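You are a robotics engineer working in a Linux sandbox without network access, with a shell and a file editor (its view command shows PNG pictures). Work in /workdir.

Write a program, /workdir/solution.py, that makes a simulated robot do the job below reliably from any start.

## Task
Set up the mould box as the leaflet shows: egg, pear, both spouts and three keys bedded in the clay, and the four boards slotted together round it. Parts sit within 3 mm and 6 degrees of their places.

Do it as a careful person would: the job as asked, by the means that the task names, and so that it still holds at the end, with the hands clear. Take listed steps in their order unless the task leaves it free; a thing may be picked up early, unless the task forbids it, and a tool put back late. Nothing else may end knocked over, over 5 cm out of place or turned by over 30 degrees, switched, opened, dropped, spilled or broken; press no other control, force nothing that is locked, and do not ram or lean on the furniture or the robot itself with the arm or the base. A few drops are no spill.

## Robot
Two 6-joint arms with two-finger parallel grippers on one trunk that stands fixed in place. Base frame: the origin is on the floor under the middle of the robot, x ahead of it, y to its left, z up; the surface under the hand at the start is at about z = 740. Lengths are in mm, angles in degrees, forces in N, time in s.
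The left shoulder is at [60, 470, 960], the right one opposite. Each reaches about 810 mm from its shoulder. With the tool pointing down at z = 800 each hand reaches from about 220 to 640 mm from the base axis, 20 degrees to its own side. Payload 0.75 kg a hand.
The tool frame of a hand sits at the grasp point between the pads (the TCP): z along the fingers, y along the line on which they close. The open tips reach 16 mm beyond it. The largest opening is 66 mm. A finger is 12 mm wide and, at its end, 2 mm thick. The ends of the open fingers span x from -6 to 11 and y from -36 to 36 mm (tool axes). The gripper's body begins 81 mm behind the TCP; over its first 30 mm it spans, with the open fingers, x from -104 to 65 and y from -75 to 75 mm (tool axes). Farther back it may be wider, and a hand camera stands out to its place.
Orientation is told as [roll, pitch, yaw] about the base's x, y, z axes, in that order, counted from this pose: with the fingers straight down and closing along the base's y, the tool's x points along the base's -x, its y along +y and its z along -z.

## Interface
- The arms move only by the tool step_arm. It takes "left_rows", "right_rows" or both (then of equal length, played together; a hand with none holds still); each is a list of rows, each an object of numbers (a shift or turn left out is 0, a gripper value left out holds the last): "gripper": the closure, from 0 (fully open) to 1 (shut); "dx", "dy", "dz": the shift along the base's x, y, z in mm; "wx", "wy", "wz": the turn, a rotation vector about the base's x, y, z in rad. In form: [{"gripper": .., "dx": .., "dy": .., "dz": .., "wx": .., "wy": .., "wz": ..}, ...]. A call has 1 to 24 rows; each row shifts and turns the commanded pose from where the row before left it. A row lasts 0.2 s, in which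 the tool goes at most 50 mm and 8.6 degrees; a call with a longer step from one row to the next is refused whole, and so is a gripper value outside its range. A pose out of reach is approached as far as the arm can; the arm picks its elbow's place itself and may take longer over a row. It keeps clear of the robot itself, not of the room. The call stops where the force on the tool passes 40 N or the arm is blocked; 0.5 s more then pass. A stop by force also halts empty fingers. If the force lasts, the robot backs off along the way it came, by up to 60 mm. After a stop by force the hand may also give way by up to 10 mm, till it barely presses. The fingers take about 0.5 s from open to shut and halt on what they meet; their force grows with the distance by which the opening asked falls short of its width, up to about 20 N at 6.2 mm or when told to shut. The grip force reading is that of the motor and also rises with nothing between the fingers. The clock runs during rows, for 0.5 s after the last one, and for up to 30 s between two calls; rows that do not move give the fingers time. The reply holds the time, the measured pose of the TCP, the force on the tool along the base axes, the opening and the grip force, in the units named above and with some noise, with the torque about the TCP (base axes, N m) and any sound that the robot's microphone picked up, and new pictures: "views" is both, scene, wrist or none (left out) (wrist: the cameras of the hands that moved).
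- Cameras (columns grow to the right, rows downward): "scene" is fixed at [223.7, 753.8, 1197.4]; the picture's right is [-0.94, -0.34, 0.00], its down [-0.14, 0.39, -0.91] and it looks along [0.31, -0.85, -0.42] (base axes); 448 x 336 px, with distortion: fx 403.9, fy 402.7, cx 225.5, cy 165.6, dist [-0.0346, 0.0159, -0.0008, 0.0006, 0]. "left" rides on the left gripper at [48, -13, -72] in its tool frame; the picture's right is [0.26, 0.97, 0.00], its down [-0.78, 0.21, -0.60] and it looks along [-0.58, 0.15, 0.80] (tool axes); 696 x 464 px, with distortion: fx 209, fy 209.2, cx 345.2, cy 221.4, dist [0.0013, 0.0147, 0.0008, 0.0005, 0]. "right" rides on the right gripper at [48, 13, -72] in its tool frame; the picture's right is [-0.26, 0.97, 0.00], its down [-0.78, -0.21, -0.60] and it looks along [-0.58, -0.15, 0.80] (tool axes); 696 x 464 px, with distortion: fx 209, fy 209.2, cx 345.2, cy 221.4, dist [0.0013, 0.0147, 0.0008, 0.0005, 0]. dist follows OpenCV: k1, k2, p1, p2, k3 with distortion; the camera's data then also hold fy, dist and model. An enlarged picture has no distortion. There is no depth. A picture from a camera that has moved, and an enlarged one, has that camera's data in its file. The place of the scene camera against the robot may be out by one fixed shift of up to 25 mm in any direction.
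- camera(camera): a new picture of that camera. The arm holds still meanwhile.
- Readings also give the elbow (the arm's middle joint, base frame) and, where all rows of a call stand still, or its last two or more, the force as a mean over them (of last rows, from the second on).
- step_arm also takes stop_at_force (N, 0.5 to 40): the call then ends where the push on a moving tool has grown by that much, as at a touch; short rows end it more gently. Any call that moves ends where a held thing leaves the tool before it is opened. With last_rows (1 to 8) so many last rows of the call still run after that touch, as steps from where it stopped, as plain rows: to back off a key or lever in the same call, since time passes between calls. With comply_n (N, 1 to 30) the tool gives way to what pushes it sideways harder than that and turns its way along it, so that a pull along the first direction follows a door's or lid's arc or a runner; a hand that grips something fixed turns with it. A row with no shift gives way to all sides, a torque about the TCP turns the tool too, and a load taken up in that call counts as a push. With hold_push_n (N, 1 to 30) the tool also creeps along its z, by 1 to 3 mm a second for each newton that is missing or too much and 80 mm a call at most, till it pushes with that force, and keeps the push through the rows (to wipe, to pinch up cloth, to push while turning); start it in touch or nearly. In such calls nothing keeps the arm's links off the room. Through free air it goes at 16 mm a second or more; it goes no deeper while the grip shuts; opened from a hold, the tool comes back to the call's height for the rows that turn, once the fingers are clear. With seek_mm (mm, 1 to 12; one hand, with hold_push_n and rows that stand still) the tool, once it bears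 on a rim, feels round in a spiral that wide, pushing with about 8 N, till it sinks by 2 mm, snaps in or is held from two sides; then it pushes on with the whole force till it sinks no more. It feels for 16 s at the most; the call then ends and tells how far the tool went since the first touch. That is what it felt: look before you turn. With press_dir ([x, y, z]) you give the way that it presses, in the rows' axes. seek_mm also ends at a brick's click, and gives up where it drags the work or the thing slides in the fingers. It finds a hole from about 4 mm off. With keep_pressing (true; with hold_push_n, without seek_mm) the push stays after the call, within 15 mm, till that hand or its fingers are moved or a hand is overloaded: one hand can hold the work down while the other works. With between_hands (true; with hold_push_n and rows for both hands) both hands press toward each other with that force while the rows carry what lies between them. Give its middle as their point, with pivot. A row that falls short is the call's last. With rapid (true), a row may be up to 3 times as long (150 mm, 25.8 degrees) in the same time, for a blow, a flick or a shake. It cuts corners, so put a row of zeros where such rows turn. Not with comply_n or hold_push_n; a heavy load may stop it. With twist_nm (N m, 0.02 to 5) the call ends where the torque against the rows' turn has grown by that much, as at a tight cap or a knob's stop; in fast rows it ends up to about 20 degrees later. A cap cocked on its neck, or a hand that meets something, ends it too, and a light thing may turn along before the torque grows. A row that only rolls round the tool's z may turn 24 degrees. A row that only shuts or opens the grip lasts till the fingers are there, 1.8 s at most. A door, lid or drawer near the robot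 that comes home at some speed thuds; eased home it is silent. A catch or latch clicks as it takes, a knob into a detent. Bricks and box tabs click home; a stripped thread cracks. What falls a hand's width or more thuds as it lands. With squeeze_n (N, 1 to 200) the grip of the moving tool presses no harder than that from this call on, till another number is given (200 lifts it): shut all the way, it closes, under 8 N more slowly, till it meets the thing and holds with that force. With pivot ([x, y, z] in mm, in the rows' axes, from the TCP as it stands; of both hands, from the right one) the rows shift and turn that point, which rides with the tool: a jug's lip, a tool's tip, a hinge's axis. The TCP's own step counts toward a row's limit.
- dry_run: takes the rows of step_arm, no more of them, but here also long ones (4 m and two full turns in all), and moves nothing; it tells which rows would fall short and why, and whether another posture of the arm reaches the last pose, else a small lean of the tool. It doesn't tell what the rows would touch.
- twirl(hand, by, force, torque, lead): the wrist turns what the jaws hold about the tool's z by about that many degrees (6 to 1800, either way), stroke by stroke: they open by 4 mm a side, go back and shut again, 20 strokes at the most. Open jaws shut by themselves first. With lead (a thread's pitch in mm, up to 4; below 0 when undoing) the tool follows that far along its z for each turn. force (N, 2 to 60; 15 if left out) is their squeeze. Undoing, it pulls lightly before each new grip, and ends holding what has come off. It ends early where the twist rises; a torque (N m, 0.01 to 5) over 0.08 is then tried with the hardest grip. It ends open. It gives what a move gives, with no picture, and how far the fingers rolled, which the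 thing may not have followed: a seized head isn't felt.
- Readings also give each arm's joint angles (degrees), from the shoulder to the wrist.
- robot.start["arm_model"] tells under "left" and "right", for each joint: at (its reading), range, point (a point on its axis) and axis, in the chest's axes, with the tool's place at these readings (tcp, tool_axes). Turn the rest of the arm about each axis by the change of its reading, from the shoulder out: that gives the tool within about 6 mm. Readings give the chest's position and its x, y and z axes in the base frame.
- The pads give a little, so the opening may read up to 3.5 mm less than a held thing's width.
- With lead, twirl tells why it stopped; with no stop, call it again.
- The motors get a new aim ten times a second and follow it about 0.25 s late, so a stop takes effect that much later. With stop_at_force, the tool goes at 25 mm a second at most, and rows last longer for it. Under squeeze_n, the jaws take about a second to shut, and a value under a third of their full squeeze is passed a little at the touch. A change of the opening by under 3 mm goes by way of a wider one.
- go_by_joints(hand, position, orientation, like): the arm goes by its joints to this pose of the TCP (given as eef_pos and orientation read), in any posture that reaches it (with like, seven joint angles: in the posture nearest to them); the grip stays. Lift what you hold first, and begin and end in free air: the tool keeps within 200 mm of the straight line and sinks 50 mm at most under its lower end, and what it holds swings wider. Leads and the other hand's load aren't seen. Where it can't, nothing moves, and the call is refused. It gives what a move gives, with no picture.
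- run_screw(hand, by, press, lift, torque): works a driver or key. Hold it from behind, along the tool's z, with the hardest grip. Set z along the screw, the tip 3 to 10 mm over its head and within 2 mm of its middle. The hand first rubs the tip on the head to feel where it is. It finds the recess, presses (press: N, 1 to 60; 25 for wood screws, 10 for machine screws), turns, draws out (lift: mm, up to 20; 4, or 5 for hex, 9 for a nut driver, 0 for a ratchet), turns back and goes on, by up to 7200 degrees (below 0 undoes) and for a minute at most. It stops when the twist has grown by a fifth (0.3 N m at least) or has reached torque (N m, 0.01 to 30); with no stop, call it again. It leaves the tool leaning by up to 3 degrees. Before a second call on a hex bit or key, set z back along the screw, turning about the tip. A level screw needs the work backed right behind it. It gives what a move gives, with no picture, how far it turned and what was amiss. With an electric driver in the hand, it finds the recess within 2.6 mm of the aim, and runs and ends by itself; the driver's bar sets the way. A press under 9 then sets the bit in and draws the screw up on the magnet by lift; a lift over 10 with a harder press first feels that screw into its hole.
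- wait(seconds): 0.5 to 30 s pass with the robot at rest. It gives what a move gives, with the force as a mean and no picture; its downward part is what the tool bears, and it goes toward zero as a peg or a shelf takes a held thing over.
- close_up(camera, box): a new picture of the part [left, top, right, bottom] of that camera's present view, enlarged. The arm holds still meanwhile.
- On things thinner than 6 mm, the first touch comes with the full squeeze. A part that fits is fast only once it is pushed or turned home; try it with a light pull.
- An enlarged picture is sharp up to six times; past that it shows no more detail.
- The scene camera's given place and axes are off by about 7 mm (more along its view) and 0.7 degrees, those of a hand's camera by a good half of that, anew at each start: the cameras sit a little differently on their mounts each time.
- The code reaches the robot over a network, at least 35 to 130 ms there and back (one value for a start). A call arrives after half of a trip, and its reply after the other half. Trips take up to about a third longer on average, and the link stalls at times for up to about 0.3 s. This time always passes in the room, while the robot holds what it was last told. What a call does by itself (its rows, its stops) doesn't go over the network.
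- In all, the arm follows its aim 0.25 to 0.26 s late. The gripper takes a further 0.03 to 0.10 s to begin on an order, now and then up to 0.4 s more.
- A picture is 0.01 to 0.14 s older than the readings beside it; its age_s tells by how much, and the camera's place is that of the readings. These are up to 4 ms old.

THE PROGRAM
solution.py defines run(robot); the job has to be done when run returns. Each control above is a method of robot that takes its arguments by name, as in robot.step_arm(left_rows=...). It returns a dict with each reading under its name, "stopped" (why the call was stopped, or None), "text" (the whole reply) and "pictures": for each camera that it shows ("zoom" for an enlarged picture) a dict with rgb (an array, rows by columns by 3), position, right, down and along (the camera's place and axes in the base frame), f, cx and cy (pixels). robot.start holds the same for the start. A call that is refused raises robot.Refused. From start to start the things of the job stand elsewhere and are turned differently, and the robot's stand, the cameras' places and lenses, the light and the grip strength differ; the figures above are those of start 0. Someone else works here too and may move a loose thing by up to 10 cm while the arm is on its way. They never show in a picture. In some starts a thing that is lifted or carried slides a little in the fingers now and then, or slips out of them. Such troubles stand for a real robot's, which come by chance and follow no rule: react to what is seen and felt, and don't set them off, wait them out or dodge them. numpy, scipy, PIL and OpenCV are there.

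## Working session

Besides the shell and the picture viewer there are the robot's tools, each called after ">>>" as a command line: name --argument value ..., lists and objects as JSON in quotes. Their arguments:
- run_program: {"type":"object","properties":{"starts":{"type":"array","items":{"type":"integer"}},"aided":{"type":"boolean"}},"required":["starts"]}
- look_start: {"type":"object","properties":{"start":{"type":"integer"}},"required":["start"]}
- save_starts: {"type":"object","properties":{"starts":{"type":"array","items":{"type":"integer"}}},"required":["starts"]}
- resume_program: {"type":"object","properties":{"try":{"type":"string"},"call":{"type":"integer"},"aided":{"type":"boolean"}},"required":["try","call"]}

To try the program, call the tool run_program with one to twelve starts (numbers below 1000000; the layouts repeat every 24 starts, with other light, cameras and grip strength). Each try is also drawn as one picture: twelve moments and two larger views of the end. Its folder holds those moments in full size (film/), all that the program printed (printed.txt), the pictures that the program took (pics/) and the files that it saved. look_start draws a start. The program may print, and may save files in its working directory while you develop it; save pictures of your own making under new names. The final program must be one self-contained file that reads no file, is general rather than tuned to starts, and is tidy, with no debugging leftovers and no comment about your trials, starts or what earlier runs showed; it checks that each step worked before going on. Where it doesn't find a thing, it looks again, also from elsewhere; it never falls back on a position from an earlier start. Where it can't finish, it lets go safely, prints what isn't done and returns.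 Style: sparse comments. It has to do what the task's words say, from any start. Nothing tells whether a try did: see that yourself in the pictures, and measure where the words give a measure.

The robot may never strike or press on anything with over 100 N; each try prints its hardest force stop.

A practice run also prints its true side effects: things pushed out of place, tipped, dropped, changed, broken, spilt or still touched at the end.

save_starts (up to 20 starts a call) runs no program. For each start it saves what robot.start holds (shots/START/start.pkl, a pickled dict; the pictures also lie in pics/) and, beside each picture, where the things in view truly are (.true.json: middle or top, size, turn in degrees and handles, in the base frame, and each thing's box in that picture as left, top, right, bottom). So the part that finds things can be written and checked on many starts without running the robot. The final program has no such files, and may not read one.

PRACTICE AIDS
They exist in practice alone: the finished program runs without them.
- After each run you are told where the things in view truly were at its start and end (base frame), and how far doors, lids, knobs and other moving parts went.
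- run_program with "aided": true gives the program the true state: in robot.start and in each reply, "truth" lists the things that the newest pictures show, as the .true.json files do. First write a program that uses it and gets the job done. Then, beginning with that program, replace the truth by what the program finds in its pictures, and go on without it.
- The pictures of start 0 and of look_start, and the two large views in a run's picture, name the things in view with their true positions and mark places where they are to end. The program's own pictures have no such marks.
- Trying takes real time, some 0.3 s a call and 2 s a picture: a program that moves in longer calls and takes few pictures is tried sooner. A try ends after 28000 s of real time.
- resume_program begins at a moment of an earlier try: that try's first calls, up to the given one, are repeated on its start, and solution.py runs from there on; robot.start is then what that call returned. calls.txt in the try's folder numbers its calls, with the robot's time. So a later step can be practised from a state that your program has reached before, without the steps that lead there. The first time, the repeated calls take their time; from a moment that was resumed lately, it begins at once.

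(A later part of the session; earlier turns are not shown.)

```bash
cd /workdir; ./L 037_start118 "plan|lower|set (7|8|9|10) |TROUBLE|hunt|held|deliv|truth|watch" 340 530 230 | grep -v "est \[-\?[0-9.]* -\?[0-9.]* 4[4-9]\.[0-9]*\]" | head -70; echo; ./L 037_start139 "plan|TROUBLE|refit|draw rack|slid|rack" 350 540 160 | head -50
```

```text
340 552 held long 2 0.89 1083.35 gap 8.00 at [-13. -0.2 47.2] axis [0.481, -0.008, -0.877] shift [ 0. -0.1 -1. -0.3 0. -0.1] one [-1.7 0.9 -0.4] 0.81
340 552 truth: est-true [0.5 1.4 1.6] est [ 0.4 74.2 107.6] tilt 0
348 565 lower True miss ([0.3, 0.6, -0.4], (0.35335768457637295)) [-0.2 0.2 -0.2] [ 0.2 -0.4 -0.4] [ 0.5 0.1 -1. ] [ 1.4 0.2 -3.9] [ 1.6 2.5 -3.1] [ 1.5 1.8 -1. ] [ 0.6 0.9 -0.5] [-0.6 0.6 1.7] F [-0.6 -0.4 4. ]
353 570 set 7 long True 0.70 off [-1.2 -0.2 1. ] turn 0.55 2
353 570 truth: est-true [0. 1. 1.] est [-1.2 63.1 59. ] tilt 0
353 570 === plan 8 long left cost 0.11 1 at [428.6 255. 823.5] lean 7 to -97 camx -97
364 596 held long 1 0.92 210.47 gap 8.20 at [ 1.1 -0.3 35.7] axis [0.116, 0.006, -0.993] shift [-0. -0.1 0.2 0.4 0.3 -0.2] one [-0. 0. -0.2] 0.60
364 596 delivery station 0 of 1 raised 0.00 at [449.5 78.7 833.3] lean 7 to -19 camx -16
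369 611 held long 2 0.78 1080.42 gap 8.20 at [ 0.1 -0.2 36.5] axis [0.131, 0.007, -0.991] shift [-0.6 0. 0.8 0. -0.9 0.2] one [-0.1 0.1 0.6] 1.13
369 611 truth: est-true [-1.3 0.1 0.8] est [ 1.3 -74.1 113.8] tilt 0
373 616 held long 2 0.77 1101.15 gap 8.20 at [ 0.3 -0.3 36.2] axis [0.131, 0.007, -0.991] shift [-0.5 -0.1 0.5 0. -0.8 0.3] one [-0.1 0.1 0.7] 0.63
373 616 truth: est-true [-1.1 -0.2 0.3] est [ 0.5 -74.6 107.3] tilt 0
381 629 lower True miss ([0.1, 0.7, -0.7], (0.21586856141380015)) [ 0. -0.1 -0.1] [ 0.3 0.1 -0. ] [-0. 0.3 -0. ] [ 0.3 -1.4 -0.4] [ 0. -2.8 -0. ] [-1. -2. -0.7] [ 0.1 -0.9 -0.6] [-0. -0.5 -0.1] F [ 1. -1.2 2. ]
386 634 set 8 long True 0.80 off [ 1. -0.5 0.2] turn 0.45 2
386 634 truth: est-true [-0.5 -0.7 0.2] est [ 1. -63.7 58.2] tilt 0
386 634 === plan 9 short left cost 0.04 1 at [379.3 251.6 824. ] lean 0 to 0 camx 83
394 654 held short 1 0.74 212.77 gap 8.80 at [ 2.4 -0.2 33.8] axis [0.005, 0.002, -1.0] shift [-0.3 -0.2 -0.5 0.4 -0.1 -0.2] one [-0.1 -0.1 0.4] 0.03
394 654 delivery station 0 of 1 raised 0.00 at [366.7 32.3 831.8] lean 0 to 53 camx 74
397 659 held short 2 0.90 811.43 gap 8.80 at [-7. -0.4 33.9] axis [0.007, 0.004, -1.0] shift [-9.4 -0.1 0. 0.1 -0.1 0.3] one [-0.2 -0.9 0.3] 0.26
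397 659 truth: est-true [ 0.8 -3. -0.3] est [ 73.9 10.7 142.7] tilt 1
401 664 held short 2 0.90 813.68 gap 8.80 at [-6.4 -0.3 34. ] axis [0.008, 0.004, -1.0] shift [-8.8 -0.1 0.2 0.1 -0.2 0.3] one [0.2 0.4 0.4] 0.15
401 664 truth: est-true [ 1.5 -2.6 -0.9] est [ 73.5 0.3 147.1] tilt 1
409 677 lower False miss ([0.9, 0.4, 1.1], (0.47134194889884357)) [-1.1 0.4 1.1] [0. 1. 0.4] [0.2 1.6 1. ] [0.6 1.1 1. ] [0.6 1.1 0.1] [-0.1 1.8 3.1] [0.3 2. 5.1] [-0.3 2.3 9.4] F [-2.2 0.9 11.7]
412 681 held short 2 0.90 782.06 gap 8.20 at [-5.8 -0.3 31.7] axis [-0.001, 0.001, -1.0] shift [-8.4 -0.1 -2.1 -0. 0.3 0.3] one [ 0.1 -0.1 0.1] 0.19
412 681 truth: est-true [ 0.8 -2.5 -0.4] est [ 72.8 0.5 150.6] tilt 0
419 693 held short 2 0.89 807.49 gap 8.20 at [-4.4 -0.2 32.9] axis [0.001, 0.003, -1.0] shift [-7. -0. -0.9 0.1 0.2 0.4] one [-0.1 -0.3 1. ] 0.29
419 693 truth: est-true [ 1.2 -4.1 -0.6] est [ 73.9 0.1 144.4] tilt 1
427 707 lower False miss ([0.7, 1. , -1.6], (0.30994979684202906)) [-0.1 0. 0.5] [0.6 0.2 0.1] [0.5 0.2 0.3] [ 1.3 -1.5 -2.9] [ 0.1 1.2 -0. ] [-0.4 1.5 2.6] [-0.3 1.8 5.8] [-0.5 2. 10.6] F [-2.1 1.3 12.8]
430 711 held short 2 0.90 805.87 gap 8.20 at [-4.5 -0.3 32.1] axis [-0.011, -0.001, -1.0] shift [-7.2 -0.2 -1.7 -0.2 0.9 0.6] one [0.2 0.1 0.5] 0.03
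430 711 truth: est-true [ 1.4 -3.4 -1.1] est [ 74.1 0.8 145.9] tilt 0
433 714 held short 2 0.90 800.29 gap 8.20 at [-4.7 -0.3 32.2] axis [-0.01, 0.0, -1.0] shift [-7.5 -0.2 -1.6 -0.1 0.8 0.5] one [0.1 0.1 0.4] 0.46
433 714 truth: est-true [ 1.6 -3.8 -1.2] est [ 74.6 -0.5 146.8] tilt 0
440 726 lower False miss ([0.1, 0.4, 0.8], (0.1123712216641711)) [-0.5 0.3 0.6] [ 0. -0.2 0.1] [0.1 0.1 0.9] [ 0.7 -0.2 0.5] [-0. -0.5 -0.3] [-0.5 0.1 3.6] [-0.8 1. 6.6] F [-5. 5.5 4.4]
441 730 TROUBLE the short doesn't go into its place
441 730 delivery station 9 of 24 raised 0.00 at [278.3 5.1 812.2] lean 1 to -89 camx 90
445 738 held short 1 0.84 202.23 gap 8.20 at [ 2.2 -0.1 31.6] axis [-0.006, -0.002, -1.0] shift [-0.5 -0. -2.2 -0.2 0.6 0.3] one [-0.1 -0.3 1.1] 0.16
448 744 lower True miss None [-0.2 1.2 1.4] [-1.3 2.8 4.5] F [0.5 0.2 2.8]
466 775 set 7 long True 0.68 off [-0.4 -0.5 0.6] turn 0.35 2
466 775 truth: est-true [0.8 0.6 0.6] est [-0.4 62.7 58.6] tilt 0
470 786 set 8 long True 0.85 off [ 2.4 -0. -0.5] turn 0.88 2
470 786 truth: est-true [-0.3 0.5 -0.5] est [ 2.4 -63.3 57.5] tilt 0
470 786 === plan 9 short left cost 0.04 1 at [278.5 -6.1 816. ] lean 0 to 0 camx 90
480 814 held short 1 0.84 131.64 gap 8.20 at [ 2.2 -0.6 44.6] axis [0.037, -0.011, -0.999] shift [ 0.3 -0.9 8.2 -0.6 -1.9 0.6] one [-1.5 0.5 -3. ] 2.87
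480 814 delivery station 0 of 1 raised 0.00 at [366.8 38.4 842.5] lean 2 to -89 camx -105
483 829 watch 6.02 271.56 [ 362.9 100.7 -227.4] at [ 114.4 -61.6 1000.8] lean 28 to -30 camx -133
485 829 held short 2 0.93 937.71 gap 8.20 at [-6.8 -0.6 46.8] axis [0.005, -0.003, -1.0] shift [-10. 0.3 2.2 0.5 1.8 -0. ] one [ 0.1 0.6 -1.8] 0.63
485 829 truth: est-true [0.5 0.7 1.7] est [ 76.5 -6.6 138.7] tilt 2
491 839 held short 2 0.94 990.86 gap 8.20 at [-6.6 -0.7 47.2] axis [0.007, 0.003, -1.0] shift [ 0.2 0.1 0.4 0.3 -0.1 0. ] one [-0.1 0.5 -1.3] 0.84
491 839 truth: est-true [1. 0.9 1.1] est [ 75.9 0.6 146.1] tilt 1
503 859 lower True miss ([-0.5, -0.4, 0.1], (0.3639185706430665)) [ 0.6 -0.4 -1.6] [-0.1 0.2 0.3] [ 0.3 -0.3 0.2] [ 1.4 -0.7 -1.4] [-0.2 -0.3 -0.8] [-0.2 -0.5 0.7] [0. 0.1 0.3] [-0.1 -0.3 0.6] [ 0.1 -0.4 1.2] [-0.3 -0.5 -0.1] [-0.
508 865 set 9 short True 0.82 off [ 1.4 -0.5 0.3] turn 1.56 2
508 865 truth: est-true [-0.4 -0.2 0.3] est [74.6 -0.5 58.3] tilt 0
508 865 === plan 10 short left cost 7.60 25 at [470.4 253.6 824. ] lean 0 to 0 camx 83
518 892 held short 1 0.78 197.01 gap 8.20 at [ 2.7 -0.2 34. ] axis [-0.013, -0.002, -1.0] shift [ -0.4 -0.2 -0.8 -0.2 -10.6 -0.3] one [-0. 0.4 0.8] 0.22
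518 892 delivery station 10 of 25 raised 0.00 at [278.2 -2.3 814. ] lean 1 to -101 camx 90
520 898 held short 1 0.83 202.92 gap 8.20 at [ 1.8 -0.2 33.5] axis [-0.003, -0.002, -1.0] shift [-0.7 -0. -0.5 0. -0.6 0.3] one [-0.1 0.3 0.6] 0.54
524 905 lower True miss None [ 0.4 0. -1.3] [ 1.1 -0.2 3.9] F [0.5 2.4 9. ]
527 910 === plan 10 short right cost 2.61 1 at [277. -9.5 812.8] lean 28 to 90 camx 90

353 586 draw rack 0 0.00 0 40.22
353 586 draw rack 38 0.00 4 4.59
353 586 draw rack 38 -20.00 6 4.59
353 586 draw rack 38 20.00 6 4.59
353 586 draw rack 80 0.00 9 4.59
353 586 draw rack 80 -20.00 11 4.59
353 586 draw rack 80 20.00 11 4.59
353 586 draw rack 120 0.00 12 4.59
353 586 draw rack 120 -20.00 14 4.59
353 586 draw rack 120 20.00 14 4.59
357 600 refit support 0.90 470.37
357 600 refit long [477.2 266. 788.6]
362 610 slide left at [475.8 263.3 823.9] lean 1 to 138 camx 56 to [444.2 284.4 823.9] gap 8.20
367 618 slid ([1.1, -1.4, 0.8], [5.2, -2.9, -1.9]) ([1.4, -1.4, 0.3], [5. , -3.3, -1.7]) ([1.2, -1.2, 0.4], [5.1, -2.4, -2.4]) ([0.5, -0.6, -0.2], [5.3, -2.7, -
372 623 refit support 0.90 453.90
372 623 refit long [445. 289.6 788.7]
372 623 draw rack 0 0.00 0 0.46
372 623 draw rack 38 0.00 4 0.46
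372 623 draw rack 38 -20.00 6 0.46
372 623 draw rack 38 20.00 6 0.46
372 623 draw rack 80 0.00 9 0.46
372 623 draw rack 80 -20.00 11 0.46
372 623 draw rack 80 20.00 11 0.46
372 623 draw rack 120 0.00 12 0.46
372 623 draw rack 120 -20.00 14 0.46
372 623 draw rack 120 20.00 14 0.46
372 623 === plan 7 long left cost 2.32 1 at [514.5 228.9 819.5] lean 35 to 56 camx 56
375 628 refit support 0.78 558.63
375 628 refit long [522.1 236.7 788.7]
404 678 === plan 8 long left cost 5.32 29 at [444.6 285.5 824.7] lean 1 to 156 camx 56
406 685 refit support 0.97 353.56
406 685 refit long [445. 290. 789.3]
425 728 === plan 8 long right cost 0.32 1 at [296.1 6.5 814.8] lean 14 to 150 camx 150
430 744 refit support 0.85 657.88
430 744 refit long [290.9 8.7 780.3]
461 804 === plan 9 short left cost 9.24 29 at [481.6 262.2 824. ] lean 0 to 0 camx 56
465 818 refit support 0.73 281.63
465 818 refit short [490.5 276.5 788.1]
483 852 === plan 9 short right cost 4.22 1 at [308. -24.5 811.5] lean 35 to 120 camx 120
487 864 refit support 0.89 577.78
487 864 refit short [310.5 -27.2 780.5]
487 864 TROUBLE the short has moved
487 864 === plan 9 short right cost 7.78 1 at [313.9 -33.1 815.2] lean 35 to 120 camx -60
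491 875 refit support 0.89 393.90
491 875 refit short [309.8 -26.6 780.4]
525 932 === plan 10 short left cost 2.46 1 at [560. 215.8 819.5] lean 35 to 56 camx 56
528 943 refit support 0.79 499.91
528 943 refit short [558.3 212.5 788.9]
528 943 TROUBLE the short has moved
528 943 === plan 10 short left cost 4.31 1 at [555.8 208.1 824.4] lean 28 to 57 camx -124
```

```bash
cd /workdir; ls; wc -l dev/p*.py solution.py; cat dev/build.py; cat L
```

```text
L
dev
dev_bak1
dev_bak2
dev_bak3
dev_bak4
dev_bak5
dev_bak6
grid.py
pics
pics.py
runs
shots
solution.py
start0
tab.py
v
   137 dev/p1_math.py
   158 dev/p2_shapes.py
    43 dev/p2a_colour.py
   167 dev/p3_fit.py
   177 dev/p4_things.py
   146 dev/p5_plan.py
   229 dev/p6_arm.py
   215 dev/p7_find.py
   429 dev/p8_world.py
   575 dev/p9_job.py
    20 dev/plot.py
    18 dev/plotlay.py
  2435 solution.py
  4749 total
import sys,os,base64,pickle,zlib
PARTS='p1_math p2a_colour p2_shapes p3_fit p4_things p5_plan p6_arm p7_find p8_world p9_job'.split()
s=''.join(open(f'/workdir/dev/{p}.py').read() for p in PARTS)
args=[a for a in sys.argv[1:] if ':' not in a]; res=[a for a in sys.argv[1:] if ':' in a]
if args:
    s+=open('/workdir/dev/harness.py').read()
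    if res:
        d,k=res[0].split(':'); d='/workdir/runs/'+d; n=int(d.split('start')[1].split('_')[0])
        if os.path.exists(d+'/lenses.pkl'): L=open(d+'/lenses.pkl','rb').read()
        else:
            P=pickle.load(open(f'/workdir/shots/{n}/start.pkl','rb'))['pictures']
            L=pickle.dumps({c:{**p,'rgb':0*p['rgb']} for c,p in P.items()})
        enc=lambda b: repr(base64.b64encode(zlib.compress(b)))
        s+=f"STATE = {enc(open(f'{d}/state_{k}.pkl','rb').read())}\nLENSES = {enc(L)}\n"
        print([l.split()[0] for l in open(d+'/log.txt') if l.split()[2:]==['checkpoint',k]])
    s+=''.join(open(f'/workdir/dev/{p}.py').read() for p in args)
else:
    s=''.join(l for l in s.splitlines(True) if 'self.detail' not in l)
compile(s,'solution.py','exec'); open('/workdir/solution.py','w').write(s); print(len(s.splitlines()),'lines')
#!/bin/bash
# L run pattern from to width
awk -v a=${3:-0} -v b=${4:-99999} '$1>=a && $1<=b' /workdir/runs/$1/log.txt | grep -E "$2" | sed 's/array//g; s/np.float64//g; s/  */ /g; s/(\[ */[/g; s/\])/]/g' | cut -c1-${5:-230}
```

```bash
cd /workdir; cat dev/p9_job.py
```

```text
# --------------------------------------------------------------------- the job

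REGRASP = 5.0
BEDDED = sum(STOCK[kind] for kind in PARTS)
# The way down into a place, as (outward, up) from it and the lower edge's outward swing.
# A long board comes in over its batten and feels its way along the clay; a short one swings past the clay's edge.
DESCENT = {"key": [(0, 14, 0), (0, -1, 0)],
           "long": [(11, 50, 0), (11, 22.5, 0), (-2.8, 20.5, 0), (-2.2, 11, 0), (-0.3, 6, 0), (0, 0, 0)],
           "short": [(0.3, 88, 0), (0.3, 44, 0), (0.5, 35, 0), (0.8, 32, 3), (0.8, 22, 3), (0.5, 14, 0), (0.3, -1, 0)]}
# How far the mould or the rack may be drawn nearer and how much askew, and what speaks against it.
DRAWS = [(0, 0, 0)] + [(distance, turn * DEG, cost + 2 * bool(turn)) for distance, cost in ((38, 4), (80, 9), (120, 12)) for turn in (0, -20, 20)]


class Job(World):

    # Planning

    def spots(self, kind):
        """Poses on free table in which a thing can be left for a new grip."""
        room = cv2.distanceTransform(np.uint8(self.free & ~covered(self.bodies(), 6)), cv2.DIST_L2, 5) * CELL
        if kind in BOARDS:
            rests = ([(flat(0, 0, yaw * DEG, HIGH / 2), 22) for yaw in range(0, 180, 30)]
                     + [(frame(THICK / 2 * Z, rot(Z * yaw * DEG) @ LYING), 56) for yaw in range(0, 360, 90)])
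        else:
            rests = [(resting(height * Z, toward * DEG, rise), PARTS[kind].size + 22)
                     for height, rise in RESTS[kind] if height < 20 for toward in range(0, 1 if abs(rise) > 1 else 360, 30)]
        poses = []
        for rest, needed in rests:
            steps = np.outer(np.linspace(-90, 90, 7) * (kind in BOARDS), rest[:2, 0] / CELL).round().astype(int)
            cramped = np.min([np.roll(room, step, (0, 1)) for step in steps], 0) < needed
            for wanted in ((330, 0), (400, -220), (400, 220)):
                cost = norm(GRID - wanted) + 1e4 * cramped
                if cost.min() < 200:
                    poses.append(shifted(rest, np.r_[GRID[np.unravel_index(cost.argmin(), cost.shape)], TABLE]))
        return poses

    def place_costs(self, kind, pose, bodies, final=True):
        """For each hand and grasp, the cost of leaving a thing at this pose; a board held by a tab can't be slotted in."""
        barred = 99 * final * by_tab(kind, grasps(kind)[0])
        return np.concatenate([rate_grasps(arm.hand, kind, pose, bodies, True)[0] + barred for arm in self.arms])

    def stations(self, index, aside):
        """Where a thing may go next, its place first: the poses, each grasp's cost there, and the cost from there on."""
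        kind, place = PLACES[index]
        bodies = self.bodies(self.occupant(index))
        poses = [self.mould.pose @ place] + (self.spots(kind) if aside else [])
        table = np.array([self.place_costs(kind, pose, bodies, pose is poses[0]) for pose in poses])
        legs = (table[:, None] + table).min(-1) + REGRASP
        onward = np.r_[0, legs[1:, 0]]
        onward[1:] = (legs + onward)[1:].min(1)
        return poses, table, onward

    def plan(self, index):
        """The hand, the thing and the tool's frame to take it with, and the stations for its way."""
        kind = PLACES[index][0]
        things = [self.occupant(index)] if self.occupant(index) else [t for t in self.things if t.kind == kind and t.place is None]
        if self.lacking(kind):
            raise Trouble(f"a {kind} was not found")
        picks = [[rate_grasps(arm.hand, kind, thing.pose, self.bodies(thing), False) for arm in self.arms] for thing in things]
        costs, frames = (np.array([np.concatenate([rated[k] for rated in pick]) for pick in picks]) for k in (0, 1))
        for T in self.tried:
            alike = (frames[..., :3, :3] * T[:3, :3]).sum((-1, -2)) - 3
            costs += 4 * np.exp(4 * alike) * (norm(frames[..., :3, 3] - T[:3, 3]) < 30)
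        for aside in (False, True):
            stations = _, table, onward = self.stations(index, aside)
            total = costs + np.minimum((table + onward[:, None]).min(0), 90)
            if total.min() < REGRASP + 4:
                break
        if not np.isfinite(table[0].min()):
            raise Trouble(f"no hand can reach the {kind}'s place")
        if not np.isfinite(total.min()):
            if things[0].slot is None and things[0].place is None and self.draw_rack(things[0]):
                self.dislodge(things[0])
            for thing in things:
                self.forget(thing)
            raise Trouble(f"no hand can take the {kind}")
        which, grasp = np.unravel_index(total.argmin(), total.shape)
        self.detail = total.min()
        return self.arms[2 * grasp // total.shape[1]], things[which], frames[which, grasp], stations

    def delivery(self, arm, poses, onward):
        """For the grip as it is: the best station's cost and number, the thing's turn there and how much higher to let go."""
        kind = arm.held.kind
        frames = np.reshape(poses, (-1, 1, 4, 4)) @ turns(kind, 4) @ arm.grasp
        cost, raised = rate(arm.hand, kind, frames, self.bodies(), True)
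        cost = cost + onward[:, None] + 0.15 * abs(inverse(arm.hand, frames)[0] - arm.goal).max(-1)
        if not np.isfinite(cost).any():
            raise Trouble(f"the {kind} can't be put down as it is held")
        station, turn = np.unravel_index(cost.argmin(), cost.shape)
        return station, turns(kind, 4)[turn], raised[station, turn]

    # Handling

    def holds(self, arm):
        width = PINCH[arm.held.kind][1]
        return 0.55 * width - 1 < arm.gap < 1.3 * width + 6

    def check_grip(self, arm):
        if not self.holds(arm):
            raise Trouble(f"the {arm.held.kind} is not in the hand")

    def reach(self, arm, T):
        arm.move(backed(T, 42))
        arm.arrive(backed(T, 30), T[:3, 2], 1.6)
        arm.move(T, step=5)

    def close_in(self, arm, thing, T):
        """Bring the open fingers round a thing, after a new look at it."""
        kind, grasp = thing.kind, inv(thing.pose) @ T
        self.go(arm, backed(T, 60), TAB + 5 if by_tab(kind, grasp) else PINCH[kind][1] + (24 if kind in BOARDS else 14))
        self.refit(arm, thing)
        if stride(thing.pose @ grasp, T, 15, 12 * DEG) > 1:
            raise Trouble(f"the {kind} has moved")
        self.reach(arm, thing.pose @ grasp)
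        return thing.pose @ grasp

    def look_at_held(self, arm):
        return arm.look() if arm.held.kind in BOARDS else arm.look_at(apply(arm.pose, 10 * Z), arm.held.shape.size + 10)

    def pick(self, arm, thing, T):
        self.tried.append(T)
        T = self.close_in(arm, thing, T)
        grasp = inv(thing.pose) @ arm.pose @ frame((inv(arm.pose) @ T)[1, 3] * Y)
        arm.grip(0, 4)
        arm.held, arm.grasp, arm.taken = thing, grasp, grasp
        thing.place, thing.seated, thing.proven, thing.doubted, thing.pressed = None, None, False, False, False
        self.check_grip(arm)
        arm.move(lifted(arm.pose, 30 if thing.kind in PARTS or thing.slot is not None else 45), step=4)
        self.check_grip(arm)
        self.filled, thing.slot = [slot for slot in self.filled if slot != thing.slot], None
        self.fit_held(arm, [self.look_at_held(arm)])
        arm.taken = arm.grasp

    def withdraw(self, arm, wider):
        if wider:
            arm.grip(arm.gap + wider, 2)
        arm.follow(arm.straight(backed(arm.pose, 12), step=3) + [arm.joints(backed(arm.pose, back)) for back in (18, 26, 34)], hold=0)
        arm.move(backed(arm.target, 24), step=12, gap=OPEN)

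    def release(self, arm, place=None):
        thing = arm.held
        thing.pose, thing.place, arm.held = arm.pose @ inv(arm.grasp), place, None
        self.withdraw(arm, 4.5 if by_tab(thing.kind, arm.grasp) else 16 if thing.kind in BOARDS else 8)

    def lower(self, arm, stages, slack=4.8, along=0 * X):
        """Go down in short steps, keeping the place true `along`; false if the thing meets something before the end."""
        start, back = arm.target, 0 * X
        for stage in stages:
            count = int(stride(start, stage, 10, 1)) + 1
            for T in (blend(start, stage, (i + 1) / count) for i in range(count)):
                arm.move(shifted(T, back), step=2.5)
                lag = (arm.pose - T)[:3, 3]
                if lag[2] > 6.5:
                    return arm.pose[2, 3] - stages[-1][2, 3] < slack
                if T[2, 3] - stages[-1][2, 3] > 44 and lag[2] < 2.5:
                    arm.learn()
                else:
                    back = back - 0.5 * (lag @ along) * along
            start = stage
        return lag[2] < slack

    def set_aside(self, arm, pose, raised):
        thing, standing = arm.held, abs(pose[2, 2]) > 0.9
        self.go(arm, lifted(pose @ arm.grasp, 25))
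        self.check_grip(arm)
        with contextlib.suppress(Trouble):
            self.fit_held(arm, [self.look_at_held(arm)])
        T = lifted(pose @ arm.grasp, -2 if standing else raised)
        arm.arrive(lifted(T, 16), -Z, 1.6)
        self.lower(arm, [T])
        self.release(arm)
        thing.pose = frame([*thing.pose[:2, 3], pose[2, 3]], pose[:3, :3])

    def lay_down(self, arm):
        """Put a thing on free table as it comes, as low as the hand can."""
        thing, spots = arm.held, [pose[:3, 3] for pose in self.spots(arm.held.kind)]
        hand, load = np.r_[HOUSING_POINTS, finger_points(round(arm.gap) + 8)], apply(inv(arm.grasp), thing.shape.tips)
        frames = np.array([frame(at - R @ inv(arm.grasp)[:3, 3], R) for at in spots[::3] for R in attitudes()]).reshape(-1, 4, 4)
        frames = lifted(frames, -clearance(frames, np.r_[hand, with_margin(load, 0)], []))
        poses = frames @ inv(arm.grasp)
        cost = (poses[:, 2, 3] / 2 + 20 * abs(poses[:, 2, 2]) * (thing.kind in PARTS) + strain(arm.hand, frames) + strain(arm.hand, lifted(frames, 40))
                + 99 * (clearance(frames, np.r_[hand, with_margin(load, 0)], self.bodies(), 0) < 10))
        if not np.isfinite(cost).any():
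            raise Trouble(f"there is no room to put the {thing.kind} down")
        T = frames[cost.argmin()]
        self.go(arm, lifted(T, 30))
        self.lower(arm, [T])
        self.release(arm)
        self.forget(thing)

    def aim_for(self, index, mould):
        """A place's pose; for a short board, that of the slots as they stand."""
        kind, place = PLACES[index]
        poses = [inv(self.mould.pose) @ t.pose for t in self.riders(self.mould) if t.kind == "long"]
        if kind == "short" and len(poses) == 2:
            side = np.sign(place[0, 3])
            ends = [apply(pose, (side * np.sign(pose[0, 0]) * SHORT_AT, 0, 20)) for pose in poses]
            ends = [np.r_[side * max(side * x, SHORT_AT - 0.8), y, place[2, 3]] for x, y, _ in ends]
            place = frame(np.mean(ends, 0), rot(Z * wrap(heading(ends[1] - ends[0]) - np.pi / 2, np.pi)) @ ACROSS)
        return mould @ place

    def insert(self, arm, index, turn, raised):
        kind, place = PLACES[index]
        way = DESCENT.get(kind, [(0, raised + 10, 0), (0, -1, 0)])

        def tools(mould):
            goal, outward = self.aim_for(index, mould) @ turn, mould[:3, :3] @ unit(place[:3, 3] * [1, 1, 0])
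            return [frame(goal[:3, 3] + out * outward + (max(up, raised - 1) if raised else up) * Z,
                          rot(np.cross(outward, Z) * swing * DEG) @ goal[:3, :3]) @ arm.grasp for out, up, swing in way]

        self.go(arm, lifted(tools(self.mould.pose)[0], 0 if kind == "short" else 8))
        failures, settled, planned = 0, 0, arm.grasp
        for _ in range(20):
            self.check_grip(arm)
            if failures or kind in BOARDS:
                self.watch(arm)
            view = arm.look()
            mould = self.sight_mould(view)
            self.fit_held(arm, [view if kind in BOARDS else self.look_at_held(arm)] + self.from_aside(arm, mould))
            if kind in BOARDS and stride(arm.grasp, planned, np.inf, 13 * DEG) > 1:
                raise Trouble(f"the {kind} has turned in the fingers")
            hover, *stages = tools(shifted(mould, 1.3 * (failures > 1) * rot(2.4 * failures * Z)[0]))
            miss = (arm.pose @ inv(arm.grasp))[:3, 3] - (hover @ inv(arm.grasp))[:3, 3]
            self.detail = miss, stride(arm.pose, hover, np.inf, DEG)
            if miss[0] < -15 and not self.riders(self.mould):
                raise Trouble("the mould has moved away")
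            if norm(miss[:2]) > 15:
                self.go(arm, lifted(hover, 8))
                continue
            if settled < 1 or settled < 4 and (norm(miss[:2]) > 1.4 or stride(arm.pose, hover, np.inf, (2 if kind in BOARDS else 3) * DEG) > 1):
                settled += 1
                arm.arrive(hover, -Z, 0.8, 6)
                if kind not in ("egg", "pear"):
                    continue
            if self.lower(arm, stages, 10 if kind in BOARDS else 7.8 if kind == "key" else 5.5, mould[:3, 0] * (kind == "long")):
                return self.release(arm, index)
            arm.move(hover, step=4)
            failures, settled = failures + 1, 0
            if failures == (3 if kind in BOARDS else 5):
                break
        for thing in self.riders(self.mould):
            if thing.kind in ("spout", "long"):
                thing.seated, thing.proven = None, False
        raise Trouble(f"the {kind} doesn't go into its place")

    # Sliding things

    def shove(self, point, way, distance, top, moving):
        """Push with the shut fingertips, which meet the thing at the point and no more than `top` above it."""
        frames = np.tile(np.eye(4), (len(attitudes()), 1, 1))
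        tips = (finger_points(0)[:, :3] - [PAD_X, 0, TIP]) @ attitudes().transpose(0, 2, 1)
        rise = -tips[..., 2].min(1)
        tips[..., 2] += rise[:, None]
        lead = np.where(tips[..., 2] < top, tips @ way, -np.inf).max(1)
        frames[:, :3, :3] = attitudes()
        frames[:, :3, 3] = point - attitudes() @ [PAD_X, 0, TIP] + np.outer(rise, Z) - np.outer(lead, way)
        starts, ends = frame(-10 * way) @ frames, frame(distance * way) @ frames
        points = np.r_[HOUSING_POINTS, finger_points(0)]
        staying = [body for body in self.bodies() if not any(body[1] is thing.pose for thing in moving)]
        room = np.minimum(clearance(starts, points, self.bodies()), clearance(ends, points, staying))
        cost = beyond(lead, 0, 6) + beyond(np.arccos(-attitudes()[:, 2, 2]), 0, 35 * DEG) + np.where(room > -0.5, beyond(-room, -1, 1), np.inf)
        costs = np.array([cost + np.max([strain(arm.hand, T) for T in (lifted(starts, 50), starts, ends)], 0)
                          + 0.4 * abs(inverse(arm.hand, starts)[0] - arm.goal).max(1) for arm in self.arms])
        if not np.isfinite(costs.min()):
            raise Trouble("no hand can push there")
        which, best = np.unravel_index(costs.argmin(), costs.shape)
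        arm = self.arms[which]
        self.go(arm, lifted(starts[best], 50), 0)
< truncated 28 characters >ts[best], 30))
        arm.arrive(lifted(starts[best], 20), -Z, 1.6)
        if not self.lower(arm, [starts[best]]):
            raise Trouble("the fingers met something on their way down")
        arm.slide(ends[best])
        arm.move(shifted(arm.pose, 3 * Z - 8 * way), step=3, hold=0)
        arm.move(lifted(arm.target, 55), step=12)
        arm.grip(OPEN)
        return arm

    def press(self, thing):
        """Bed a part that sits high or tilted by a push on its higher end."""
        thing.pressed, thing.seated, axis = True, None, thing.pose[:3, 2]
        along = 0.65 * thing.shape.size * np.sign(axis[2])
        top = thing.shape.size * axis if thing.kind == "key" else along * axis + thing.shape.radius(along) * Z
        return self.shove(thing.pose[:3, 3] + top, -Z, 5, 11, [thing])

    def dislodge(self, thing):
        """Push a fallen thing the way that gives it most room."""
        middle, points = thing.pose[:3, 3], apply(thing.pose, thing.shape.tips)

        def merit(way):
            room = clearance(frame(2 * Z) @ np.array([frame(t * way) for t in range(0, 41, 8)]), with_margin(points, 0), self.bodies(thing), 0)
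            return min(room[-1], 25) + 5 * min(room.min() - room[0], 0) - 0.15 * abs(middle[0] + 40 * way[0] - 400)

        for way in sorted((rot(Z * turn * DEG)[0] for turn in range(0, 360, 20)), key=merit)[:-9:-1]:
            with contextlib.suppress(Trouble):
                return self.shove(middle + ((points - middle) @ way).min() * way - 2 * Z, way, 40, 11, [thing])

    def drag(self, arm, base, shift, dip=0):
        """Draw the base along by what is between the fingers."""
        start = arm.pose
        arm.slide(shifted(start, shift), dip)
        moved = (arm.pose - start)[:3, 3] * [1, 1, 0]
        arm.trim = np.zeros(6)
        arm.move(arm.pose)
        self.relocate(base, shifted(base.pose, moved))

    def best_draw(self, base, way, burden):
        """The shift of the mould or the rack that eases the work most and meets least on its way."""
        moving = [base, *self.riders(base)]
        points = with_margin(np.concatenate([apply(t.pose, t.shape.edges[::4, :3]) for t in moving]), 0)
        staying = [body for body in self.bodies() if not any(body[1] is t.pose for t in moving)]
        best = np.inf, None
        for distance, turn, cost in DRAWS:
            shift = distance * rot(Z * turn) @ way
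            for shape, pose in staying:
                room = clearance(np.array([frame(t * shift) for t in np.linspace(0, 1, 7)]), points, [(shape, pose)], 0)
                cost += (room.min() < min(room[0] - 2, 8)) * (4 if isinstance(shape, Turned) else 30)
            if cost < best[0]:
                best = min(best, (cost + burden(shift), shift), key=lambda option: option[0])
            self.detail = log("draw", base.kind, distance, turn / DEG, cost, best[0])
        return best[1]

    def draw_mould(self):
        """Draw the mould nearer if its far side is hard to reach; true if it isn't."""
        def burden(shift):
            pose, taker, total = shifted(self.mould.pose, shift), self.arms[int(self.rack.pose[1, 3] < 0)], 0
            bodies = [(MOULD, pose), PLATFORM]
            for kind, place in PLACES[BEDDED:]:
                costs = self.place_costs(kind, pose @ place, bodies).reshape(2, -1).min(1)
                total += 1.6 * min(40, *(cost + REGRASP * (arm is not taker) for cost, arm in zip(costs, self.arms)))
                bodies.append((BOARDS[kind], pose @ place))
            return total

        side = min((X, -X, Y, -Y), key=lambda side: self.mould.pose[0, :3] @ side)
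        shift = self.best_draw(self.mould, self.mould.pose[:3, :3] @ side, burden)
        if not shift.any():
            return True
        holds, gap, cost = hooks(side)
        frames = self.mould.pose @ holds
        cost = cost + beyond(np.arccos(-frames[:, 2, 2]), 0, 35 * DEG) + 99 * (clearance(frames, HOUSING_POINTS, self.bodies()) < 0)
        costs = np.array([cost + np.max([strain(arm.hand, frame(step) @ frames) for step in (0 * Z, 60 * Z, shift)], 0) for arm in self.arms])
        if not np.isfinite(costs.min()):
            raise Trouble("no hand can draw the mould")
        which, best = np.unravel_index(costs.argmin(), costs.shape)
        arm, goal = self.arms[which], self.mould.pose[:3, 3] + shift
        self.detail = log("hook", arm.hand, side, costs.min(), tool(frames[best]), six(holds[best]))
        self.go(arm, backed(frames[best], 60), gap)
        pose = self.sight_mould(arm.look())
        if norm(pose[:3, 3] + shift - goal) > 15:
            return False
        self.reach(arm, pose @ holds[best])
        self.drag(arm, self.mould, shift + 18 * unit(shift), 12)
        arm.move(shifted(arm.target, -3 * unit(shift)), hold=0)
        self.withdraw(arm, 0)
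        self.sight_mould(arm.look())
        return norm(self.mould.pose[:3, 3] - goal) < 15

    def draw_rack(self, *stuck):
        """Draw the rack nearer if a board in it, or a thing stuck behind it, is hard to reach; true if that gains nothing."""
        boards = self.riders(self.rack)

        def costs(thing, shift):
            others = [(t.shape, shifted(t.pose, shift)) for t in boards if t is not thing] + self.fixtures
            pose = thing.pose if thing in stuck else shifted(thing.pose, shift)
            rated = [rate_grasps(arm.hand, thing.kind, pose, others, False) for arm in self.arms]
            return [np.concatenate([part[k] for part in rated]) for k in (0, 1)]

        if not boards:
            return True
        shift = self.best_draw(self.rack, self.rack.pose[:3, 1] * -np.sign(self.rack.pose[0, 1]),
                               lambda shift: sum(min(costs(thing, shift)[0].min(), 40) for thing in stuck or boards))
        if not shift.any():
            return True
        board = max(boards, key=lambda board: board.pose[:3, 3] @ shift)
        cost, frames = costs(board, 0 * X)
        cost = cost + costs(board, shift)[0] + (apply(inv(board.pose), frames[:, :3, 3])[:, 0] / 12)**2
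        if not np.isfinite(cost.min()):
            return True
        arm = self.arms[2 * cost.argmin() // len(cost)]
        self.close_in(arm, board, frames[cost.argmin()])
        arm.grip(0, 4)
        self.drag(arm, self.rack, shift)
        self.withdraw(arm, 7)
        self.refit(arm, board)

    def restore_rack(self):
        """Push the rack back if it was drawn far; true once it is near where it stood."""
        rack, back = self.rack, (self.rack_home - self.rack.pose)[:3, 3]
        if norm(back) < 40:
            return True
        side = -Y * np.sign(rack.pose[:3, 1] @ back)
        way = -rack.pose[:3, :3] @ side
        self.shove(apply(rack.pose, 84.3 * side + 15 * Z), way, back @ way - 8, 12, [rack])
        self.relocate(rack, shifted(rack.pose, (back @ way - 8) * way))
        if not self.sight_rack(rack.pose):
            raise Trouble("the rack doesn't show clearly")

    # Checking

    def measure(self, arm, thing, wide, aside, mould):
        """The fit of a thing in its place, with the mould at this pose; the true place is preferred."""
        (kind, place), move = PLACES[thing.place], mould @ inv(self.mould.pose)
        guess = nearest_turn(kind, mould @ place, thing.pose)
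        others = [(shape, lifted(move @ pose, -(shape is MOULD and kind in PARTS))) for shape, pose in self.bodies(thing)]
        if kind in BOARDS:
            views, sigma, rivals = [wide] + aside, [2, 1, 1.5, 0.02, 0.012, 0.01], [guess @ frame(step) for step in (8 * Z, 7 * X, -7 * X)]
        else:
            views, sigma = [arm.look_at(guess[:3, 3], thing.shape.size + 18)] + aside, [2, 2, 1.5, 0.03, 0.03, 1e-3]
            rivals = [guess @ frame(out * Z) for out in ((5, 10) if kind == "spout" else (5,))]
        fit = best_fit(views, thing.shape, [guess], sigma, 6, others)
        if fit.support < 0.88:
            rival = best_fit(views, thing.shape, rivals + [move @ thing.pose], sigma, 6, others)
            fit = rival if rival.support > fit.support + (0.15 if thing.proven else 0.05) else fit
        self.detail = views
        return fit

    def inspect(self, arm, things):
        """Judge things that have been put in their places; in doubt they are left for another look."""
        wide = arm.look()
        mould = self.sight_mould(wide)
        aside = self.from_aside(arm, mould)
        for thing in things:
            (kind, place), fit = PLACES[thing.place], self.measure(arm, thing, wide, aside, mould)
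            shift, turn = offset(Thing(kind, inv(mould) @ fit.pose), place)
            plan = shift[:2] * {"long": (1, 0.5), "short": (0.6, 0.8)}.get(kind, 1)
            error = max(norm(plan) / 2.6, abs(shift[2] - 0.6) / 2.5, turn / ((5 + thing.pressed) * DEG))
            limit = 1.5 if thing.proven else 1.15 if thing.doubted else 1
            if fit.support > 0.5 and error < limit or thing.proven and fit.seen < 2 * thing.shape.size:
                thing.seated, thing.proven, thing.doubted = True, True, False
                along = np.clip(shift @ place[:3, 0], -2.5, 2.5) * (kind in BOARDS)
                thing.pose = self.mould.pose @ place @ frame(along * X)
            elif not thing.doubted and (fit.support < 0.85 or error < 2 or thing.proven):
                thing.seated, thing.doubted = None, True
            elif fit.support > 0.6:
                thing.seated, thing.proven, thing.doubted = False, False, False
                thing.pose = self.mould.pose @ inv(mould) @ fit.pose
            else:
                self.forget(thing)
            self.detail = self.detail_hook(thing, fit, self.detail, shift, turn)
        if self.lost:
            raise Trouble(f"the {self.lost[0].kind} is not in its place")

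    def survey(self, things):
        self.inspect(self.face(apply(self.mould.pose, 40 * Z), 230), things)

    # The whole

    def is_filled(self, index):
        return bool(self.occupant(index) and self.occupant(index).seated)

    def advance(self, last):
        """One step toward filling the places up to this one; true once they are filled."""
        if not self.riders(self.mould):
            self.attempt(self.draw_mould)
        for index in range(last + 1):
            thing, (kind, place) = self.occupant(index), PLACES[index]
            while thing and thing.seated is None:
                self.survey([thing])
            if not self.is_filled(index):
                break
        else:
            self.tried = []
            return True
        if thing and kind in PARTS:
            shift, turn = offset(thing, self.mould.pose @ place)
            x, y, z = shift @ self.mould.pose[:3, :3]
            if kind == "spout" and abs(x) < 4 and y > 1 and z < 3 and turn < 15 * DEG:
                thing.seated = None
                point = apply(self.mould.pose, place[:3, 3] + [0, y + 13.6, 1.5])
                return self.inspect(self.shove(point, -self.mould.pose[:3, 1], y + 2.2, 11, [thing]), [thing])
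            if np.hypot(x, y) < 4 and not thing.pressed:
                return self.inspect(self.press(thing), [thing])
        arm, thing, T, (poses, _, onward) = self.plan(index)
        self.pick(arm, thing, T)
        onward[0] = 99 * by_tab(kind, arm.grasp)
        station, turn, raised = self.delivery(arm, poses, onward)
        if station:
            self.set_aside(arm, poses[station] @ turn, raised)
        else:
            self.insert(arm, index, turn, raised)
            self.inspect(arm, [thing])

    def put_away(self, arm):
        """Free a hand that still has a thing."""
        thing = arm.held
        if not self.holds(arm):
            arm.held, thing.slot = None, None
            self.forget(thing)
            return
        if arm.pose[2, 3] < TABLE + (170 if thing.kind in BOARDS else 80):
            arm.follow(np.linspace(arm.goal, arm.raised(arm.goal, 50), 9)[1:])
        poses = self.spots(thing.kind)
        try:
            station, turn, raised = self.delivery(arm, poses, np.zeros(len(poses)))
        except Trouble:
            return self.lay_down(arm)
        self.set_aside(arm, poses[station] @ turn, raised)

    def recover(self):
        for arm in self.arms:
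            arm.unsure = True
            if arm.held:
                self.put_away(arm)
            if arm.pose[2, 3] < TABLE + 95:
                arm.grip(arm.gap + 6)
                arm.follow(np.linspace(arm.goal, arm.raised(arm.goal, 50), 9)[1:])

    def regroup(self):
        self.recover()
        self.take_stock()
        return True

    def persist(self, step, *arguments, tries=14):
        """Repeat a step till it tells that it is done, clearing up after each mishap."""
        trouble = None
        for _ in range(tries):
            try:
                if trouble:
                    self.regroup()
                    trouble = None
                if step(*arguments):
                    return
            except (Trouble, self.robot.Refused) as error:
                trouble = error
                print(f"Trying again: {error}")
                self.detail = troubled(error)
        raise Trouble(trouble or "it would not come right")

    def complete(self, count):
        """Fill the first so many places, and see that all of them hold."""
        for index in range(count):
            self.persist(self.advance, index)
        self.survey(self.riders(self.mould))
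        while doubted := [thing for thing in self.riders(self.mould) if thing.seated is None]:
            self.survey(doubted)
        return all(map(self.is_filled, range(count)))

    def attempt(self, step):
        """A step that only eases the work or tidies up, so the job goes on without it."""
        try:
            self.persist(step, tries=3)
        except Trouble as error:
            print(f"Left as it is: {error}")
            self.persist(self.regroup, tries=2)

    def work(self):
        if not self.mould:
            self.take_stock(self.calibrate())
            self.detail = checkpoint(self, "a")
        if not self.occupant(BEDDED):
            self.persist(self.complete, BEDDED, tries=4)
            self.detail = checkpoint(self, "b")
            self.attempt(self.draw_rack)
        self.persist(self.complete, len(PLACES), tries=4)
        self.detail = checkpoint(self, "z")
        self.attempt(self.restore_rack)

    def stand_down(self):
        """Put down what is still held, and take the hands away."""
        for step in (self.recover, self.recover, *[functools.partial(self.park, arm) for arm in self.arms]):
            with contextlib.suppress(Trouble, self.robot.Refused):
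                step()


def run(robot):
    job = Job(robot)
    try:
        job.work()
    except (Trouble, robot.Refused) as error:
        print(f"Giving up: {error}")
    job.stand_down()
    missing = [kind for index, (kind, _) in enumerate(PLACES) if not job.is_filled(index)]
    print(f"Not in place: {', '.join(missing)}" if missing else "The mould box is set up.")
```

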